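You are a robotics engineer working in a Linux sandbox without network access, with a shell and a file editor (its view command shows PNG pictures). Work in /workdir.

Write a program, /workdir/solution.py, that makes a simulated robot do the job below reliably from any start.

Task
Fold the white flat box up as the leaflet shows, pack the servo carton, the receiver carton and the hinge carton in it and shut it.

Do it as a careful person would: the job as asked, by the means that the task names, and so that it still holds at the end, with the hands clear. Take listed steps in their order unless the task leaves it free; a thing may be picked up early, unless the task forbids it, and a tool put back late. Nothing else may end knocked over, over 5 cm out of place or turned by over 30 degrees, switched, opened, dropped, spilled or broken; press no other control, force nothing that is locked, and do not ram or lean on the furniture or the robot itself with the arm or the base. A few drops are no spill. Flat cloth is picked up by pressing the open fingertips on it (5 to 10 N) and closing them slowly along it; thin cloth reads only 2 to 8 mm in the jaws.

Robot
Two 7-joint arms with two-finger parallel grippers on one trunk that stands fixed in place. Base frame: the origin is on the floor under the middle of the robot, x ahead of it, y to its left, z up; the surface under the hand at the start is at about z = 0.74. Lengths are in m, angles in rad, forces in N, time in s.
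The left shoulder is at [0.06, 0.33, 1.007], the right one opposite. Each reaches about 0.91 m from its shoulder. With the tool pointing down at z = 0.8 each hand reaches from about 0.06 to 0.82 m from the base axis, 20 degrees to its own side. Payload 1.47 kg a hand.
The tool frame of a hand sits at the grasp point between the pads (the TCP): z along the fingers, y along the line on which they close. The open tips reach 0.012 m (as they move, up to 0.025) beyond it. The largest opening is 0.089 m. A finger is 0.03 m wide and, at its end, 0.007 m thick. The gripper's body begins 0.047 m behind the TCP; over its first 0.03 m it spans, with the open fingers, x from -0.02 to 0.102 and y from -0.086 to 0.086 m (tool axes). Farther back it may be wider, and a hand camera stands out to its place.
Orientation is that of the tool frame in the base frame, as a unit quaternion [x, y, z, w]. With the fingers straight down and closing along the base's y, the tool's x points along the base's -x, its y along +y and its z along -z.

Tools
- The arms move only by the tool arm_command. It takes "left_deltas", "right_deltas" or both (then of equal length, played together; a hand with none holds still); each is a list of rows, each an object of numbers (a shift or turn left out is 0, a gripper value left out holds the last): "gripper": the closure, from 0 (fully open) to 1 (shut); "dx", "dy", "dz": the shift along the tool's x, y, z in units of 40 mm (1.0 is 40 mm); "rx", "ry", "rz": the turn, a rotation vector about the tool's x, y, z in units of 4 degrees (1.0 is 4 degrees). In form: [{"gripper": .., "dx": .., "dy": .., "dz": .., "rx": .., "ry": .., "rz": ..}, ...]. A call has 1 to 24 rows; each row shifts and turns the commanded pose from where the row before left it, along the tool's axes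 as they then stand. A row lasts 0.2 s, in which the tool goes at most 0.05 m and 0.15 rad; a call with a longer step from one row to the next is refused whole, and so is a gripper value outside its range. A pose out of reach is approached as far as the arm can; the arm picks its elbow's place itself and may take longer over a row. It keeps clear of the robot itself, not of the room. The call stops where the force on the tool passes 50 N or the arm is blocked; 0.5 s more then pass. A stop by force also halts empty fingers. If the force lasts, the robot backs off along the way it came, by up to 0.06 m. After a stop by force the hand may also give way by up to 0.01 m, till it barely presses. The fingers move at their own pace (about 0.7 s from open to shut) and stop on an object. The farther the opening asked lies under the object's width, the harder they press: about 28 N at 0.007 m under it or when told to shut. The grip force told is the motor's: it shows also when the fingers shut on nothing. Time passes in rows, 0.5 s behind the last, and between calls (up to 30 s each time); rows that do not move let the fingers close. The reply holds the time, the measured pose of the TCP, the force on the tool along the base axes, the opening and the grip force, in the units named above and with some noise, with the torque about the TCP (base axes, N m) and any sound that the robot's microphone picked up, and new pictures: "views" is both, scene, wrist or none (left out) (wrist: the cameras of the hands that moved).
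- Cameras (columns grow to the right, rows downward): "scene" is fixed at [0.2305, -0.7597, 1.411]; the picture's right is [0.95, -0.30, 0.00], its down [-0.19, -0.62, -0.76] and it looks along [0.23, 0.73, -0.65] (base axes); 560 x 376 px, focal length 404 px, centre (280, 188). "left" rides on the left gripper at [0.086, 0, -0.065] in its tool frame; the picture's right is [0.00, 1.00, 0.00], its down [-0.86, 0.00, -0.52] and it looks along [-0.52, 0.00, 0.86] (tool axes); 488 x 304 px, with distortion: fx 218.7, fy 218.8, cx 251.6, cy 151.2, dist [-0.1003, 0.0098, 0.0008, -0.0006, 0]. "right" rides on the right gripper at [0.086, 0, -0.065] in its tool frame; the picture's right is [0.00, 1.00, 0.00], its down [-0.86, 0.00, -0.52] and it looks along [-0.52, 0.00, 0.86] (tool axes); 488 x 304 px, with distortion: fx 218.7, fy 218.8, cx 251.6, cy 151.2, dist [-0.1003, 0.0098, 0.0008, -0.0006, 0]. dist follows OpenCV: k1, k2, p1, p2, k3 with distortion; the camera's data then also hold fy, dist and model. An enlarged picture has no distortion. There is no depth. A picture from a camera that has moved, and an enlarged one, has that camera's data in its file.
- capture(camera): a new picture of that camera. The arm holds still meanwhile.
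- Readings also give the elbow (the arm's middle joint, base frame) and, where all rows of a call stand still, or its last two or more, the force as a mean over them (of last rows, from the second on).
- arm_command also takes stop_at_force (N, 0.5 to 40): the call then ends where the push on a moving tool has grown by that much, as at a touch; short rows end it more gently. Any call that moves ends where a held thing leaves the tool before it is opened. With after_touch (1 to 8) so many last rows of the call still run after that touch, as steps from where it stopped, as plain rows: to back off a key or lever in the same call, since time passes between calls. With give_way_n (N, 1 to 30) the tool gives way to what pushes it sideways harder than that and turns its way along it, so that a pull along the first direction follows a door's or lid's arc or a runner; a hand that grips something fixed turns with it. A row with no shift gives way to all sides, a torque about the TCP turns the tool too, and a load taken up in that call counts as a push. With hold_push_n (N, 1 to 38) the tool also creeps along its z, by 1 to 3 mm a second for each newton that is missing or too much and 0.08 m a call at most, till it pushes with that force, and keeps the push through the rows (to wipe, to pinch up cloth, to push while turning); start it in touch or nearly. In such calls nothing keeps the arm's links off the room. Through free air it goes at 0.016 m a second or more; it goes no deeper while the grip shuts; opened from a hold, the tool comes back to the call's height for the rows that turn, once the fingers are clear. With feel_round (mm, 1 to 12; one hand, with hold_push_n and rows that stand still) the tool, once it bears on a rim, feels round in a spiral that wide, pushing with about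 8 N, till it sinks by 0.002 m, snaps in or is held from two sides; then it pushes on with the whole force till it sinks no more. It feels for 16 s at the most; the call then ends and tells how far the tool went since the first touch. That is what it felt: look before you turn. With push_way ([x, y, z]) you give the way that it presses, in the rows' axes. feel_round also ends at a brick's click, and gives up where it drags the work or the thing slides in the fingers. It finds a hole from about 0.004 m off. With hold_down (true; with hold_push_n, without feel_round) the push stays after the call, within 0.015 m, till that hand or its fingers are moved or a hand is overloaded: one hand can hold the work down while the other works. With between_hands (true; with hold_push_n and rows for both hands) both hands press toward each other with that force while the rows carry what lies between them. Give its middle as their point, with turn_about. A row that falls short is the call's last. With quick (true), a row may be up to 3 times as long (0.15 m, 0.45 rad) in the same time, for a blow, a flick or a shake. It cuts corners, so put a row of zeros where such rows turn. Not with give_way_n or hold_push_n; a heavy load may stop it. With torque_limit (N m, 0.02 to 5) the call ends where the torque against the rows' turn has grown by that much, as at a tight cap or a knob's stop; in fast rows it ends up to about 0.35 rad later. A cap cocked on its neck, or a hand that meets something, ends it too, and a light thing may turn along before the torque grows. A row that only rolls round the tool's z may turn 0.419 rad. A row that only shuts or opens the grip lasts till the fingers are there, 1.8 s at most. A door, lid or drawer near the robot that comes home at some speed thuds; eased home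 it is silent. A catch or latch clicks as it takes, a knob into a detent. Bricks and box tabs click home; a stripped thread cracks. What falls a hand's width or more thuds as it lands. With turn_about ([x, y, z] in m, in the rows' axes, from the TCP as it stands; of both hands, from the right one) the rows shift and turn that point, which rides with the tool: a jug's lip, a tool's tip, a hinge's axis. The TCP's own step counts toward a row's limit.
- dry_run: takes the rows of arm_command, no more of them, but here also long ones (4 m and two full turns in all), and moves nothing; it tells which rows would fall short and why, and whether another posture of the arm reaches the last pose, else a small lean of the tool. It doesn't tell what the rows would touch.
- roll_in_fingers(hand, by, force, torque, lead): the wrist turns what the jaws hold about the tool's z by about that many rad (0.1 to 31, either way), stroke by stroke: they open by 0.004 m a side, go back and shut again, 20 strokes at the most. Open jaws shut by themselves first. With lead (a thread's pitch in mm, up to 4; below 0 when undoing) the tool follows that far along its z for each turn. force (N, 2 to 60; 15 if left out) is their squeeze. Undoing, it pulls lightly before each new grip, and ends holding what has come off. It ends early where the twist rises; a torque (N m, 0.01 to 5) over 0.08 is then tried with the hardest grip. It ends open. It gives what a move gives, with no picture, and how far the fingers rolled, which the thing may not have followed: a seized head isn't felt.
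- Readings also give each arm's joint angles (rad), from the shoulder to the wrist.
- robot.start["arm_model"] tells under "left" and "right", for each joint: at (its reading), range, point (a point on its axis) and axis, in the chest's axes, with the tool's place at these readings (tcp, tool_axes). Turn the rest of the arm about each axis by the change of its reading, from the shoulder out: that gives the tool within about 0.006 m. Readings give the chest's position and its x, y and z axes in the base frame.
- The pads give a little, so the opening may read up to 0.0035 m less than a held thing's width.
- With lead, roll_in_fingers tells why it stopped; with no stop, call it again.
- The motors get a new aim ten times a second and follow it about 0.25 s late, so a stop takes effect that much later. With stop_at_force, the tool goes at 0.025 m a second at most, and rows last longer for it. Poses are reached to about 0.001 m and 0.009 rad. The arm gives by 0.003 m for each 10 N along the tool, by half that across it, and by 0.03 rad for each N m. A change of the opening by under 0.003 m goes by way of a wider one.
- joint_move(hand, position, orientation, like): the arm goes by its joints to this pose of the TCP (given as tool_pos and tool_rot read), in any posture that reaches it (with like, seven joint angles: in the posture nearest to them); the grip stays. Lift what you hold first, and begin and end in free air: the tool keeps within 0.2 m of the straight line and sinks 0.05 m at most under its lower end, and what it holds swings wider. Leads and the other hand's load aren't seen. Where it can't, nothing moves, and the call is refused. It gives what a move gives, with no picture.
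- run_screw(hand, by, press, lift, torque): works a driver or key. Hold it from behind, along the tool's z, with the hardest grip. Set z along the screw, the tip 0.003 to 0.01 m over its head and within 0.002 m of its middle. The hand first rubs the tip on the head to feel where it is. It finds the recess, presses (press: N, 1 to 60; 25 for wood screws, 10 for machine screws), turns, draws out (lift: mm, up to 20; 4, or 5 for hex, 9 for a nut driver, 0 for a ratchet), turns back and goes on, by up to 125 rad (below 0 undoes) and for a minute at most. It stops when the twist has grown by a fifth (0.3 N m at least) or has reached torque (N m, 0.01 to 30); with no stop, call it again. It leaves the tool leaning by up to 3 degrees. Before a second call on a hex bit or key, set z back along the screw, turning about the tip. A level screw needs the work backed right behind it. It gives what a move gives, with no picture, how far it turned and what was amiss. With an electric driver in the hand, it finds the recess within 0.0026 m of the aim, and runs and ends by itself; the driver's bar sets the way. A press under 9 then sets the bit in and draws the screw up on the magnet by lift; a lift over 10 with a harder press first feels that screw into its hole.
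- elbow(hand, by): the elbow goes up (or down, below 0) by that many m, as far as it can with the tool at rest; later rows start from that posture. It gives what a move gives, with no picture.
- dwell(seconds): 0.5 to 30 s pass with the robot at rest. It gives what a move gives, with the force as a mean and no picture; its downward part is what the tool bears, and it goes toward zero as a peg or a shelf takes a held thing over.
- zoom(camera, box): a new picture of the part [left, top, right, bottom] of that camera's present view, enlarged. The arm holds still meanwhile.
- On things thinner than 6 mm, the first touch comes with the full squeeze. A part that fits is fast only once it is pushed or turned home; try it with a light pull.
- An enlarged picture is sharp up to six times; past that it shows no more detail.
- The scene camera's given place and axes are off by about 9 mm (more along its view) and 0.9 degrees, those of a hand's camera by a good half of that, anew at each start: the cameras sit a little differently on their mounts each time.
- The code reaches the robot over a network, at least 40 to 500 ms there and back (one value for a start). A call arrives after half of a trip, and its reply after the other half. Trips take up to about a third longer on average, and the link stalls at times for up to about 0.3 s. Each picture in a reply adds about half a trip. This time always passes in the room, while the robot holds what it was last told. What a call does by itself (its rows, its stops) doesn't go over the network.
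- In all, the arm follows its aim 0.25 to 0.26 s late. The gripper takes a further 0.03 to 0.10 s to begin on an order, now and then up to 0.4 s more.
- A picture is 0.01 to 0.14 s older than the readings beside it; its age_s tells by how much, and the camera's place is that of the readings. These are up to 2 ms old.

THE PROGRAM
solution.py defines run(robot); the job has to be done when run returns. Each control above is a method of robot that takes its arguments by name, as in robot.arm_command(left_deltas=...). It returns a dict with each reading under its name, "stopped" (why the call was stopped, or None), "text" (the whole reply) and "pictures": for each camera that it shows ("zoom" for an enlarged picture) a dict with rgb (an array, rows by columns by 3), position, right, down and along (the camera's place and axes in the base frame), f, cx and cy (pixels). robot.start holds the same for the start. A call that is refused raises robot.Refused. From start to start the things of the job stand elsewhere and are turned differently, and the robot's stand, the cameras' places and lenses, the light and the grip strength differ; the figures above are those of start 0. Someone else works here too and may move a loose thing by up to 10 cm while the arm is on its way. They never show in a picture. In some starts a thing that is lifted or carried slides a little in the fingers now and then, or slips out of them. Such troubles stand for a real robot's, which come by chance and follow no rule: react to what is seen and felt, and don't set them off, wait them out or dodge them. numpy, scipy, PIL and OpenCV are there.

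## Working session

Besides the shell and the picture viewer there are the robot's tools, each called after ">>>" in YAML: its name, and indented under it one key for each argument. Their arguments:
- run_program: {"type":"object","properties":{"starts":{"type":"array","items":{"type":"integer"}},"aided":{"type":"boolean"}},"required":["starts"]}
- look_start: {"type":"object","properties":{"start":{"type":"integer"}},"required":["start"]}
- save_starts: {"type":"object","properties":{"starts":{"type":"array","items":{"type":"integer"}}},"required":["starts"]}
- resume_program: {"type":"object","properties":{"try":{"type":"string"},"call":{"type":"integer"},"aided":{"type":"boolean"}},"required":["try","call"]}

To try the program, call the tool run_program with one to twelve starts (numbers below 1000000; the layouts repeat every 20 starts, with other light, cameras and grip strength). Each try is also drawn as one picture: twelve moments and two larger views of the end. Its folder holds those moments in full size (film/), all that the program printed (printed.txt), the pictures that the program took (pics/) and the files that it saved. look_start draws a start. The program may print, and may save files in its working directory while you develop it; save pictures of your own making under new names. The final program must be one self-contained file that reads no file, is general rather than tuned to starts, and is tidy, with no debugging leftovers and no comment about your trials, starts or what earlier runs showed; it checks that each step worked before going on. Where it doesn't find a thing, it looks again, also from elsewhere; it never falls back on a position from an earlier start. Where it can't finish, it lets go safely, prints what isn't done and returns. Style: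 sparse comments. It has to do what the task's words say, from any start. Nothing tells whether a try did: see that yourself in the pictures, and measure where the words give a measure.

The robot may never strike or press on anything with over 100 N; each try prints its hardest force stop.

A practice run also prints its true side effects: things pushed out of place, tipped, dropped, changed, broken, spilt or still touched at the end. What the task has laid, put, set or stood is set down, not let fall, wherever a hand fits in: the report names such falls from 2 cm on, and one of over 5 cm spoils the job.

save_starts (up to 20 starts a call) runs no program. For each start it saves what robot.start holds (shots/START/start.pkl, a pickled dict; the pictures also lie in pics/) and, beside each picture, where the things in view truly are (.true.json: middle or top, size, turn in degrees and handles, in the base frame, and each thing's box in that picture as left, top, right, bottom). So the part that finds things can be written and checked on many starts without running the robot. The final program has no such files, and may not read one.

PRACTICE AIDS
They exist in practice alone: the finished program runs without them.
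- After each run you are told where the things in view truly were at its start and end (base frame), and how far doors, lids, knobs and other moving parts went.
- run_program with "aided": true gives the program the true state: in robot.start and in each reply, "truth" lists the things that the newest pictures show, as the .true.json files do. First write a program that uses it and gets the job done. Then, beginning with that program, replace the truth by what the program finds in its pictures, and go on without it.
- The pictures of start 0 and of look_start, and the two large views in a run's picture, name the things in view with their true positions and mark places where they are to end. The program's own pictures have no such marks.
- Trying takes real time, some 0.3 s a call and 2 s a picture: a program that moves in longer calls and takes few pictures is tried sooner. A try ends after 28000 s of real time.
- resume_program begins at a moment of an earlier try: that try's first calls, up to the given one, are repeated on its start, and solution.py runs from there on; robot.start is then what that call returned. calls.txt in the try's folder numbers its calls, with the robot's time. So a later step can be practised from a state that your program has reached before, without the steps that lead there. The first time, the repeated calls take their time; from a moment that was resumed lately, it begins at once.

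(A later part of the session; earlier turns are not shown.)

View /workdir/my/m.png

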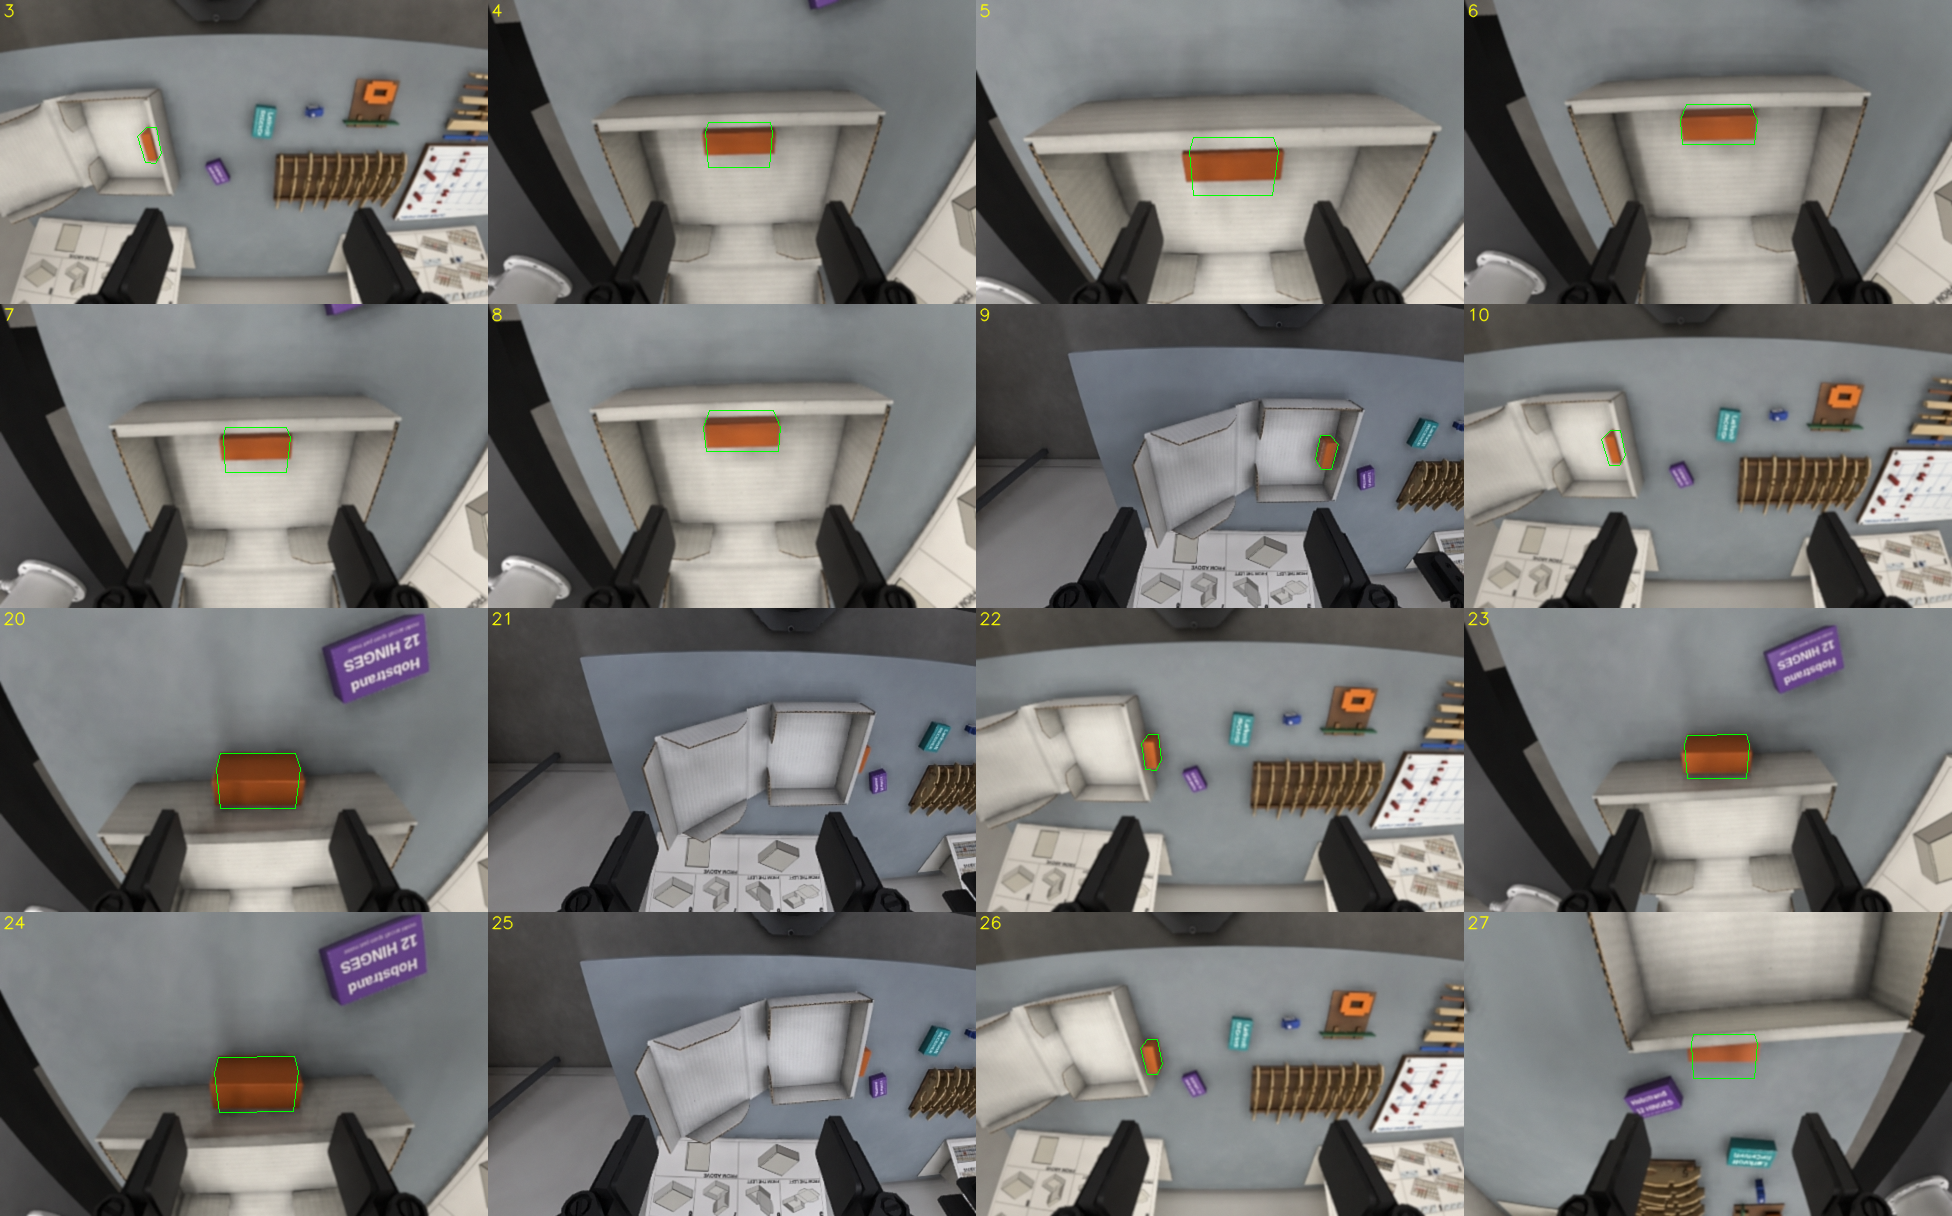

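```bash
cd /workdir && wc -l src/*.py && cat build.sh && cat src/c_job.py
```

```text
   248 src/a_motion.py
   374 src/b_vision.py
   660 src/c_job.py
    62 src/old_debug.py
   416 src/old_job.py
   224 src/old_motion.py
    14 src/r.py
    20 src/r10.py
    20 src/r2.py
    50 src/r23.py
    28 src/r3.py
    19 src/r4.py
    13 src/r5.py
    13 src/r6.py
    23 src/r7.py
    38 src/r8.py
    16 src/r9.py
    87 src/x1.py
    90 src/x2.py
   110 src/z_debug.py
    47 src/z_truth.py
  2572 total
#!/bin/bash
cd /workdir
if [ "$1" = final ]; then cat src/a_motion.py src/b_vision.py src/c_job.py | grep -v 'view.debug' > solution.py
else cat src/a_motion.py src/b_vision.py src/c_job.py src/z_debug.py src/r.py > solution.py; fi
python3 -m py_compile solution.py


class Crease:
    """Poses that put the pad of the outer finger at a place given from a level crease."""

    def __init__(self, job, hinge, out, camera):
        self.job, self.hinge, self.out, self.camera = job, vec(*hinge, 0), out, camera

    def pad(self, r, z, lean=8.0, gap=40.0):
        axes = stance(self.camera, lean, self.out)
        inward = -axes[:, 1] * np.sign(axes[:, 1] @ heading(self.out))
        return self.job.at(self.hinge + r * heading(self.out) + z * Z + inward * gap / 2, axes, gap)

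    def arc(self, angle, r, dz=0.0, **hand):
        return self.pad(r * cos(angle) + 1.5 * sin(angle), r * sin(angle) + 1.5 - 1.5 * cos(angle) + dz, **hand)

    def angle(self, pose):
        """How far a panel is folded whose outside the pad touches."""
        out = self.job.box.axes @ heading(self.out)
        tip = pose.tip + pose.axes[:, 1] * np.sign(pose.axes[:, 1] @ out) * pose.gap / 2
        arm = tip - self.job.box.place(self.hinge + 1.5 * Z)
        return (np.degrees(np.arctan2(arm[2], arm @ out) - 1.5 / np.hypot(arm[2], arm @ out)) + 90) % 360 - 90


class Job:
    def __init__(self, robot):
        self.rig = Rig(robot)
        self.box = Box()
        self.eyes = Eyes(robot, self.box)
        self.troubles = Failed, robot.Refused
        self.table_edge = None
        self.packed = []
        self.source = None

    # Looking

    def at(self, tip, axes, gap):
        return Pose(self.box.place(vec(*tip)), self.box.axes @ axes, gap)

    def look(self, hand, panel=None):
        view = self.eyes.look(hand)
        if not self.eyes.track(view, panel):
            raise Failed("the box is not where it was")
        return view

    def hover(self, hand, tip, axes, gap, panel=None):
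        """Goes above a place on the box and finds the box anew from there."""
        self.rig.travel(hand, self.at(tip, axes, gap))
        return self.look(hand, panel)

    def inspect(self, hand, x, y, camera, panel=None):
        return self.hover(hand, vec(x, y, 130) - 40 * heading(camera), stance(camera), OPEN, panel)

    def overview(self, hand, x, y):
        self.rig.travel(hand, Pose(vec(x, y, TABLE + 300), stance(180), OPEN))
        return self.eyes.look(hand)

    def find_box(self):
        for x, y in ((320, -230), (400, -130), (280, -330)):
            view = self.overview("right", x, y)
            self.eyes.scan(view)
            if self.eyes.fit([view], 15, calibrate=self.table_edge is None) > 0.5:
                return view
        raise Failed("the box is nowhere to be seen")

    def find_cartons(self, *names):
        found = {}
        for x, y in ((330, 150), (470, 130), (self.box.origin[0] - 90, self.box.origin[1]), (260, 20), (400, 300)):
            view = self.overview("left", x, y)
            for name in set(names) - set(found):
                if carton := self.eyes.find_carton(view, name):
                    found[name] = carton
            if len(found) == len(names):
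                return view, list(found.values())
        raise Failed(f"the {' and '.join(set(names) - set(found))} carton is nowhere to be seen")

    def survey(self):
        """Finds the blank and, from several views of it, how the cameras sit on the hands."""
        views = [self.overview("left", 320, 170), self.find_box()]
        self.park("left")
        for hand, side in (("right", -1), ("left", 1)):
            for camera, height, lean in ((-90 * side, 170, 0), (0, 110, 0), (90 * side, 130, 15)):
                tip = self.box.place(vec(0, 60 * side, height)) + 30 * heading(camera)
                self.rig.travel(hand, Pose(tip, stance(camera, lean, 90 * side), OPEN))
                views.append(self.eyes.look(hand))
            self.park(hand)
        if self.eyes.fit(views, 15, calibrate=True) < 0.7:
            raise Failed("the views of the blank do not agree")
        self.table_edge = self.eyes.table_edge(views)

    # Holding and sliding the box

    def park(self, hand):
        side = 1 if hand == "left" else -1
        self.rig.travel(hand, self.at((0, 250 * side, 200), stance(90 * side), OPEN))

    def hold(self, hand, y, lean, gap, force=27.0, z=3.0):
        """Pins the box to the table with the fingertips, the wrist leaning to its own side."""
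        side = 90 if hand == "left" else -90
        tip, axes = vec(0, y, z + 15 * sin(lean)), stance(side, lean, side)
        self.hover(hand, tip, axes, gap)
        self.rig.move(hand, self.at(tip + 8 * Z, axes, gap))
        self.rig.press(hand, self.at(tip, axes, gap), force)

    def free_place(self, ys, room):
        """Of these places for the box along the table, the last one before it comes too near a carton."""
        box, (_, cartons) = self.box, self.find_cartons(*CARTONS)
        x = max(400, self.table_edge + 186)
        rim = box.local(box.in_room(box.state, box.owner, box.rim))
        for y in ys:
            if min(carton.distance(rim + vec(x, y + 5, 0)) for carton in cartons) < room:
                break
        return vec(x, y, TABLE)

    def square_up(self):
        """Slides the blank, caught between two fingertips in opposite notches, square to the robot."""
        def pegs(loose, z):
            return {"left": self.at((-99.3 - 10 * loose, 153.3 + 10 * loose, z), stance(90), 0),
                    "right": self.at(vec(114 + 16 * loose, -144.2 - 7 * loose, z) + 15 * tilted[:, 0], tilted, 0)}

        rig, box, tilted = self.rig, self.box, stance(0, 25, 180)
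        goal = self.free_place(np.arange(-330, box.origin[1] + 20, 5), 32)
        for _ in range(5):
            if np.linalg.norm(goal - box.origin) < 8 and abs(box.yaw) < 3:
                return
            for hand in HANDS:
                rig.travel(hand, pegs(1, 0)[hand])
            for hand in HANDS:
                self.look(hand)
            rig.together(pegs(1, 8))
            rig.together(pegs(1, 0), stride=4, still=3)
            if all(rig.pose(hand).tip[2] < rig.aim[hand].tip[2] + 2 for hand in HANDS):
                way, middle = [pegs(0, 0)], vec(0, -69, 0)
                start, yaw = box.place(middle), box.yaw
                for k in steps(0, 1, 0.1):
                    box.yaw = (1 - k) * yaw
                    box.origin = start + k * (goal + middle - start) - box.axes @ middle
                    way.append(pegs(0, 0))
                rig.together(*way, stride=4, still=3)
                rig.together(pegs(0.4, 0), stride=5)
            rig.together(pegs(0.4, 110))
            self.look("left")
        raise Failed("the blank would not slide into place")

    def pinch(self, hand, pose):
        """Comes along the tool onto a panel and shuts the fingers on it."""
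        rig = self.rig
        rig.move(hand, pose.moved(-45 * pose.axes[:, 2]).with_gap(40), pose.with_gap(40))
        rig.move(hand, pose.with_gap(pose.gap + 10), still=2)
        rig.move(hand, pose, still=2)
        if rig.pose(hand).gap < 1.2:
            raise Failed("the fingers missed the panel")

    def shift(self):
        """Slides the box by its finished front wall, so that the lid lies in reach of both hands."""
        rig, box = self.rig, self.box
        self.park("right")
        goal = self.free_place(box.origin[1] + np.arange(0, 100, 5), 60)
        grip = (0, 78.4, 30), stance(0), 5.0
        self.hover("left", *grip[:2], 40)
        self.pinch("left", self.at(*grip))
        box.origin, box.yaw = goal, 0.0
        rig.feel("left", self.at(*grip), stride=12)
        rig.feel("left", self.at(*grip).with_gap(30))
        self.inspect("left", 40, 0, 0)

    # Folding

    def fold_until(self, panel, least, angle, overbend, viewpoint):
        """Overbends a panel until, having sprung back, it stays folded far enough."""
        box = self.box
        if box.slack[panel] > 5:
            self.inspect(*viewpoint, panel)
        for _ in range(3):
            short = least - box.bend[panel]
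            if short <= 0:
                return
            overbend(angle + (min(3 + 1.5 * short, 8) if short < 12 else 0))
            self.inspect(*viewpoint, panel)
        if box.bend[panel] < least - 8:
            raise Failed(f"a panel stays at {box.bend[panel]:.0f} degrees")

    def catch_edge(self, hand, crease, length, preload):
        """Lifts a flat panel by pushing a pad against its cut edge. True if it came along."""
        rig = self.rig
        out = self.box.axes @ heading(crease.out)
        near = np.linalg.norm((crease.pad(length, 0).tip - SHOULDER[hand])[:2]) < 245
        gap = 70.0 if near else 40.0
        rig.move(hand, crease.pad(length + 8, 40, gap=gap), crease.pad(length + 7, 5, gap=gap))
        if not preload:
            return True
        for low in (-0.5, -1.5, -2.5):
            if rig.feel(hand, crease.pad(length + 6, low, gap=gap))[2] > 1.5:
                break
        else:
            low = 0.3
        # A push away from the shoulder bends the arm down, one toward it up.
        way, depth = [crease.pad(length - 1, low, gap=gap)], 13.0
        low += 1.3 - 3.2 * out @ outward(hand, rig.aim[hand].tip)
        for _ in range(4):
            push = rig.feel(hand, *way, crease.pad(length - depth, low, gap=gap), stride=3)
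            load, way = push @ out - 0.6 * max(push[2], 0), []
            if push @ out < 3:
                return False
            if load > preload - 1.5 and push[2] < 5:
                break
            low += np.clip(0.3 * (push[2] - 1), 0, 1.2)
            depth += np.clip(1.2 * (preload - load), 0, 4)
        arcs = [crease.arc(a, length - depth + (depth - 13) * max(a - 30, 0) / 30, low, gap=gap)
                for a in (2, 5, *steps(5, 60, 5))]
        caught = rig.feel(hand, *arcs) @ out > 2.5
        rig.move(hand, crease.arc(35, length + 4, gap=gap), crease.pad(length + 6, 8, gap=gap), stride=8)
        return caught

    def get_under(self, hand, panel, crease, length):
        """Leaves the outer finger beside the panel's raised edge."""
        for preload in (11.5, 12.5, 13.5):
            self.rig.travel(hand, crease.pad(length - 10, 0))
            self.look(hand, panel)
            if self.catch_edge(hand, crease, length, preload if self.box.bend[panel] < 14 else 0):
                self.box.expect(panel, max(self.box.bend[panel], 20))
                self.look(hand)
                return
            self.box.expect(panel, 3)
        raise Failed("a panel's edge would not lift")

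    def raise_panel(self, hand, panel, catch, fold, length, angle, wait=3.0):
        """Lifts a panel at one place along its crease and overbends it at another."""
        rig, r = self.rig, length - 11
        start = self.box.bend[panel] - 28
        if start > 20:
            rig.travel(hand, fold.arc(start, r))
            rig.move(hand, fold.arc(start, r))
        else:
            self.get_under(hand, panel, catch, length)
            rig.move(hand, catch.pad(length, 3, gap=rig.aim[hand].gap),
                     *[catch.arc(a, r - 2) for a in steps(0, 75, 8)], stride=6)
            start = 75
            if fold is not catch:
                rig.move(hand, catch.arc(40, r), catch.pad(length - 4, 15), fold.pad(length - 4, 15), stride=15)
                start = 30
        self.box.expect(panel, 0.6 * angle)
        asked = angle + 4
        push = rig.feel(hand, *[fold.arc(a, r) for a in steps(start, asked, 8)], stride=8)
        for _ in range(4):
            missing = angle - fold.angle(rig.pose(hand))
            if missing < 1.5 or np.linalg.norm(push) > 24:
                break
            asked += min(10, 1.3 * missing)
            push = rig.feel(hand, fold.arc(asked, r))
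        if wait:
            rig.wait(wait)
        rig.move(hand, *[fold.arc(a, r) for a in steps(asked, 0.6 * angle - 25, 12)], stride=12)

    def fold_side(self, sx):
        def overbend(angle):
            self.raise_panel("right", ("side", sx), catch, fold, 53.5, angle)
            # The flat front and back walls have bent the ears outward.
            for sy in (-1, 1):
                self.box.expect(("ear", sx, sy), -33)

        catch, fold = (Crease(self, (96.5 * sx, y), 90 - 90 * sx, -90) for y in (32, -35))
        if self.box.bend["ear", sx, -1] < 20:
            self.fold_until(("side", sx), 85, 149, overbend, ("right", 96 * sx, -120, -90))

    def fold_ear(self, hand, sx, sy):
        """Sweeps the ear in with the shut fingers, low down, where the soft side wall is stiffest."""
        def peg(a):
            axes = stance(0, 22 * sin(max(a, 0)), 90 * sy)
            along, out = vec(-sx * sin(a), sy * cos(a), 0), vec(sx * cos(a), sy * sin(a), 0)
            girth = (np.array([(15, 6), (8, 12.5)]) @ np.abs(out @ axes[:, :2])).max()
            return self.at(vec(97 * sx, 78.3 * sy, 10) + 42 * along + (1.5 + girth) * out, axes, 0)

        def overbend(angle):
            start = self.at((148 * sx, 108 * sy, 10), stance(0), 0)
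            rig.travel(hand, start)
            rig.move(hand, start)
            self.box.expect(ear, 88)
            rig.feel(hand, *[peg(a) for a in steps(-30, angle, 10)], stride=10)
            rig.wait(3)
            rig.move(hand, *[peg(a) for a in steps(angle, 60, 15)], stride=15)

        rig, ear = self.rig, ("ear", sx, sy)
        self.fold_until(ear, 82 - 3 * sy, 153, overbend, (hand, 0, 130 * sy, 90 * sy))

    def fold_sides(self):
        if self.box.bend["side", -1] < 10:
            self.square_up()
        self.park("right")
        self.hold("left", 45, 22, 50)
        for sx in (-1, 1):
            self.fold_side(sx)
        for sx in (1, -1):
            self.fold_ear("right", sx, -1)

    def roll_front(self):
        """Lifts the front wall by its inner wall, sweeps it upright and squeezes the two together."""
        def grip(a, lean, gap=0.0):
            axes = stance(0, lean, 90)
            return self.at(vec(0, 81.7 + 59.7 * cos(a), 1.5 + 59.7 * sin(a)) - 25 * axes[:, 2], axes, gap)

        rig, box, hand = self.rig, self.box, "left"
        if box.bend["front"] < 18:
            self.hover(hand, (0, 165, 0), stance(0, 20, 90), 40)
            self.pinch(hand, grip(box.bend["front"], 20))
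            box.expect("front", 28)
            box.expect("inner", 60)
            rig.feel(hand, *[grip(a, 20 - a / 2) for a in steps(0, 60, 6)], stride=8)
            rig.feel(hand, *[grip(a, -5) for a in steps(60, 30, 10)], grip(30, -5, OPEN), stride=10)
< truncated lines 338-382 >
...e(0, 45, 180)
        rig.feel(hand, self.at((20, 78.6, 18), stance(0), 0))
        rig.feel(hand, self.at((20, 78.6, 18), stance(0), 20))
        rig.feel(hand, self.at((-10, 78.6, 30), tilted, 20), stride=8)
        rig.feel(hand, self.at((-10, 78.6, 28), tilted, 8.5))
        rig.press(hand, self.at((-10, 78.6, 18), tilted, 8.5), 25)
        self.press_top()
        if not rig.clicks:
            for sx in (-1, 1):
                self.nudge_side(sx)
            self.press_top()
        rig.feel(hand, rig.pose(hand).with_gap(8.5), stride=8)
        rig.feel(hand, self.at((-10, 78.6, 22), tilted, 40))
        rig.rise(hand, 160)

    def fold_front(self):
        rig, box = self.rig, self.box
        self.park("left")
        self.hold("right", -24, 28, 70)
        if box.bend["front"] < 10:
            for sx in (1, -1):
                self.fold_ear("left", sx, 1)
            crease = Crease(self, (0, 138), 90, 0)
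            self.fold_until("inner", 55, 121, partial(self.raise_panel, "left", "inner", crease, crease, 53),
                            ("left", 60, 170, 0))
        if box.bend["top"] < 30 or box.bend["front"] < 75:
            rig.clicks = 0
            self.roll_front()
        else:
            astride = self.at((20, 70, 18), stance(0), 60)
            rig.travel("left", astride)
            rig.move("left", astride, stride=10)
        self.latch_front()
        if not rig.clicks:
            raise Failed("the front wall's tabs did not click home")
        tray = ["front", "top", "inner", ("side", -1), ("side", 1), ("ear", -1, 1), ("ear", 1, 1)]
        for panel in tray:
            box.expect(panel, 90, 4)
        self.inspect("left", 0, 130, 90)
        if box.bend["front"] < 82:
            raise Failed("the front wall did not stay up")
        for panel in tray:
            box.expect(panel, 90, 0)

    def fold_lid_edges(self):
        self.rig.travel("right", self.at((-60, -330, 150), stance(-90), 40))
        self.hold("left", -190, 28, 50)
        # The flap is left springy, so that it holds the lid shut.
        crease = Crease(self, (0, -287.4), -90, 0)
        self.fold_until("flap", 40, 100, partial(self.raise_panel, "right", "flap", crease, crease, 44, wait=0),
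                        ("right", 60, -310, 0))
        for sx in (-1, 1):
            catch, fold = (Crease(self, (92.6 * sx, y), 90 - 90 * sx, -90) for y in (-202, -250))
            self.fold_until(("wing", sx), 91, 159, partial(self.raise_panel, "right", ("wing", sx), catch, fold, 45),
                            ("right", 92 * sx, -330, -90))

    def on_lid(self, wall, slope, d, lean, gap, off=0.0):
        """The front fingertip on the outside of the lid, d from its crease. A shut lid has slope 0."""
        hinge = vec(0, -81.7 - 52.8 * cos(wall), 1.5 + 52.8 * sin(wall))
        along, out = vec(0, cos(slope), sin(slope)), vec(0, -sin(slope), cos(slope))
        finger = hinge + d * along + (off + 1.5 + 2.5 * abs(sin(slope - lean))) * out
        return self.at(finger - (gap / 2 + 2.5) * vec(0, cos(lean), sin(lean)), stance(0, lean, -90), gap)

    def behind_lid(self, a, gap=0.0, d=130.0):
        return self.on_lid(min(a, 90), 180 - a, d, max(50, 81 - 0.35 * a), gap)

    def way_behind_lid(self):
        return self.at((0, -325, 160), stance(0, 45, -90), 0), self.behind_lid(18, d=180), self.behind_lid(18)

    def raise_back(self):
        """Lifts the back wall and the lid by the flap, then pushes them upright from behind."""
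        def grip(a, gap=0.0, s=22.0):
            axes = stance(0, 33 - 0.7 * a, -90)
            return self.at(vec(0, -81.7 - 207 * cos(a), 1.5 + 207 * sin(a)) - s * axes[:, 2], axes, gap)

        rig, box, hand = self.rig, self.box, "right"
        self.hold("left", -10, 15, 70, 20)
        if box.bend["back"] < 16:
            self.hover(hand, (0, -330, 0), stance(0, 33, -90), 40)
            start = box.bend["back"]
            self.pinch(hand, grip(start))
            box.expect("back", 22)
            rig.feel(hand, *[grip(a) for a in steps(start, 64, 4)], stride=15)
            rig.wait(2)
            rig.feel(hand, *[grip(a) for a in steps(64, 34, 6)], grip(34, 50), stride=25)
            rig.move(hand, grip(34, 50, 80))
            self.look(hand, "back")
            if box.bend["back"] < 16:
                raise Failed("the back wall did not come up")
        else:
            rig.travel(hand, self.way_behind_lid()[0], 280)
        rig.move(hand, *self.way_behind_lid())
        box.expect("back", 40)
        rig.feel(hand, *[self.behind_lid(a) for a in steps(18, 102, 6)], stride=20)
        rig.wait(3)
        rig.move(hand, *[self.behind_lid(a) for a in steps(102, 26, 10)], *self.way_behind_lid()[::-1], stride=30)
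        self.inspect("left", 40, -30, 0, "back")
        if box.bend["back"] < 28:
            raise Failed("the back wall's crease did not take")

    # Packing

    def grasps(self, view, carton):
        """The ways to take a carton from above: how awkward each is, its camera heading and its offset."""
        box, corners = self.box, carton.corners()
        foot = carton.centre - carton.size[2] / 2 * Z
        clutter = (view.saturation > 0.3).astype("f4")
        cv2.fillConvexPoly(clutter, cv2.convexHull(view.project(corners).round().astype("i4")), 0)
        for skewed, quarter, offset in product((False, True), range(4), (0, -10, 10)):
            camera = ((box.yaw if skewed else carton.yaw) + 90 * quarter + 180) % 360 - 180
            width = np.ptp(corners @ heading(camera + 90))
            fingers, knuckles = (foot + lattice(offset + vec(-16, 0, 16), np.r_[-beside, beside]) @ turn(Z, camera).T
                                 for beside in (width / 2 + np.arange(10, 23, 4), width / 2 + np.arange(0, 41, 10)))
            lens = foot + (offset + 100) * heading(camera) + 50 * Z
            cost = skewed + width / 40 + abs(offset) / 40 + abs(camera) / 500 + 4 * view.share(clutter, fingers)
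            cost += (lens[0] > self.table_edge + 410) * view.share(view.warmth > 0.07, lens[None])
            for points, weight in (fingers, 0.3), (knuckles, 0.05):
                cost += weight * max(6 - np.min(box.room(points) * np.sign(box.room(foot))), 0)
            if -170 < camera < 125:
                yield cost, camera, offset

    def approach(self, name, view, carton):
        """Brings the open fingers above the carton, following it if it is not where it seemed."""
        def above(height):
            camera = planned_camera + (carton.yaw - planned.yaw + 90) % 180 - 90
            gap = np.clip(np.ptp(carton.corners() @ heading(camera + 90)) + 20, 54, OPEN)
            return Pose(carton.centre + offset * heading(camera), stance(camera), gap).at_height(height)

        for _ in range(4):
            (_, planned_camera, offset), planned, seen = min(self.grasps(view, carton)), carton, False
            self.rig.travel("left", above(110))
            for height in (110, 64):
                self.rig.move("left", above(height))
                view = self.eyes.look("left")
                if now := self.eyes.find_carton(view, name):
                    carton, seen = now, now.is_like(planned)
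                    if not seen:
                        break
            if seen:
                self.rig.move("left", above(64), stride=10)
                return offset
        raise Failed(f"the {name} carton is not where it was")

    def pick(self, name):
        rig = self.rig
        rig.grope("left", rig.aim["left"].at_height(5.5))
        self.source = rig.pose("left").moved(Z).with_gap(0)
        rig.move("left", self.source, still=5)
        if rig.pose("left").gap < 13:
            raise Failed(f"the fingers missed the {name} carton")
        rig.laden = True

    def carry(self, name, pose):
        self.rig.move("left", pose.at_height(self.source.tip[2] - TABLE + 72), stride=20)
        if self.rig.pose("left").gap < 13:
            raise Failed(f"the {name} carton has slipped from the fingers")

    def set_down(self):
        rig = self.rig
        rig.move("left", rig.aim["left"].at_height(60), stride=10)
        for _ in range(2):
            rig.grope("left", rig.aim["left"].at_height(4))
            if rig.pose("left").tip[2] < self.source.tip[2] + 10:
                break
        rig.laden = False
        now = rig.pose("left")
        rig.move("left", now.with_gap(now.gap + 10), still=4)
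        rig.move("left", rig.aim["left"].at_height(110))

    def free_spot(self, width):
        """A place on the box's floor with room for the held carton and the fingers."""
        def clearance(spot):
            needed = self.box.place(lattice(np.linspace(-1, 1, 5) * (47 - width / 2), (-width / 2, 0, width / 2)) + spot)
            fingers = self.box.place(lattice((-15, 0, 15), (-width / 2 - 18, width / 2 + 18)) + spot)
            return min([1.0, *[carton.distance(np.vstack([needed, fingers])) for carton in self.packed]])

        if width > 45:
            return max(lattice((-53, 53, 0), (-2,)), key=clearance)
        return max((vec(0, 23, 0), *lattice((-48, 48), (-25, 23)), vec(0, -25, 0)), key=clearance)

    def lies_well(self, carton):
        """Whether the carton is in the box, clear of where the wings and the flap come down."""
        return bool(carton) and self.box.room(carton.corners()).min() > 12

    def pack(self, name):
        view, (carton,) = self.find_cartons(name)
        if self.lies_well(carton) and min(self.grasps(view, carton))[0] > 2:
            return self.packed.append(carton)
        offset = self.approach(name, view, carton)
        self.pick(name)
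        spot = self.free_spot(self.rig.pose("left").gap) + offset * X
        for pose in (self.source, self.at((0, 130 * (self.box.room(self.source.tip) < 0), 0), stance(0), 0),
                     self.at(spot, stance(0), 0)):
            self.carry(name, pose)
        self.look("left")
        self.carry(name, self.at(spot, stance(0), 0))
        self.set_down()
        for viewpoint in (50, 0, 0), (0, 40, 90):
            carton = self.eyes.find_carton(self.inspect("left", *viewpoint), name)
            if self.lies_well(carton):
                return self.packed.append(carton)
        raise Failed(f"the {name} carton does not lie well in the box")

    # Shutting

    def on_flap(self, slope, pitch, r):
        """A corner of the shut fingertips on the outside of the flap, which points down by pitch."""
        hinge = vec(0, -81.7 + 152.9 * cos(slope), 54.3 + 152.9 * sin(slope))
        corner = hinge + r * vec(0, cos(pitch), -sin(pitch)) + 1.5 * vec(0, sin(pitch), cos(pitch))
        axes = stance(90, 25, 90)
        return self.at(corner + 15 * axes[:, 0], axes, 0)

    def shut(self):
        """The right hand brings the lid down, its rear finger keeping the back wall up; the left tucks the flap in."""
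        def lid(slope):
            lean = np.interp(slope, (0, 33, 42, 54), (8, 41, 38, 50))
            return self.on_lid(90, slope, np.interp(slope, (42, 85), (82, 130)), lean, OPEN)

        def lower(start, end, stride):
            if np.linalg.norm(rig.feel("right", *map(lid, steps(start, end, 3)), stride=stride)) > 12:
                rig.move("right", *map(lid, steps(end, 90, 5)), *upright[::-1], stride=15)
                box.expect("lid", 0.6 * (76 - end))
                raise Failed("the lid jams")

        rig, box = self.rig, self.box
        self.hold("left", 83.2, 28, 0, 20, z=48.8)
        rig.travel("right", self.way_behind_lid()[0], 280)
        rig.move("right", *self.way_behind_lid())
        upright = [self.behind_lid(a, OPEN * (a - 30) / 60) for a in steps(24, 90, 6)]
        rig.feel("right", *upright, stride=20)
        for start, end in ((90, 60), (60, 42), (42, 37), (37, 33)):
            lower(start, end, 15)
        rig.feel("left", rig.pose("left"), self.at((0, 92, 62), stance(90, 28, 90), 0),
                 self.at((0, 150, 90), stance(90, 25, 90), 0), stride=12)
        lower(33, 23, 10)
        rig.feel("left", self.at((0, 150, 125), stance(90, 25, 90), 0), self.on_flap(23, -15, 27), stride=20)
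        rig.feel("left", *[self.on_flap(23, pitch, 27) for pitch in steps(0, 110, 10)])
        slopes = [*steps(23, 12, 1.4), 12, 12, 12]
        rig.play({"right": [lid(slope) for slope in slopes],
                  "left": [self.on_flap(slope, 110, min(27, 7 + slope)) for slope in slopes]})
        rig.feel("left", rig.aim["left"].moved(box.axes @ vec(0, 25, 8)))
        rig.move("left", self.at((0, 150, 100), stance(90, 25, 90), 0))
        lower(12, 2, 4)
        for panel in box.panels:
            box.expect(panel, 90, 8 * (panel in ("back", "lid")))
        on_top = self.at((0, 55, 59), stance(90, 10, 90), 0)
        rig.move("left", on_top.at_height(90))
        rig.feel("left", on_top)
        rig.wait(4)
        rig.feel("right", self.on_lid(90, 2, 76, 12, OPEN, 20))
        self.park("left")
        self.check_shut()

    def check_shut(self):
        """Seen low from behind, only a lid that stands open shows beyond the front wall."""
        self.rig.wait(5)
        self.inspect("right", 0, -130, -90, "lid")
        self.park("right")
        if self.eyes.doubt["lid"] < 3 and self.box.bend["back"] + self.box.bend["lid"] < 175:
            raise Failed("the lid does not stay down")

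    # The whole job

    def let_go(self):
        rig = self.rig
        if rig.laden and rig.pose("left").gap > 13:
            with suppress(*self.troubles):
                self.carry("held", self.source)
                self.set_down()
        rig.laden = False
        for hand in sorted(HANDS, key=lambda hand: rig.force(hand)[2]):
            with suppress(*self.troubles):
                rig.withdraw(hand)

    def attempt(self, step):
        for _ in range(3):
            try:
                return step()
            except self.troubles as trouble:
                print(f"Trying again: {trouble}.")
            self.let_go()
            self.find_box()
        step()

    def stages(self):
        return [("finding the box", self.survey),
                ("folding up the sides", self.fold_sides),
                ("folding up the front wall", self.fold_front),
                ("bringing the lid within reach", self.shift),
                ("folding the wings and the flap", self.fold_lid_edges),
                ("folding up the back wall", self.raise_back),
                *[(f"packing the {name} carton", partial(self.pack, name)) for name in CARTONS],
                ("shutting the lid", self.shut)]


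def run(robot):
    job = Job(robot)
    stages = job.stages()
    try:
        while stages:
            job.attempt(stages[0][1])
            stages.pop(0)
    except job.troubles as trouble:
        job.let_go()
        print(f"Giving up: {trouble}. Not done: {', '.join(name for name, _ in stages)}.")
    else:
        print("The box is folded, packed and shut.")
```

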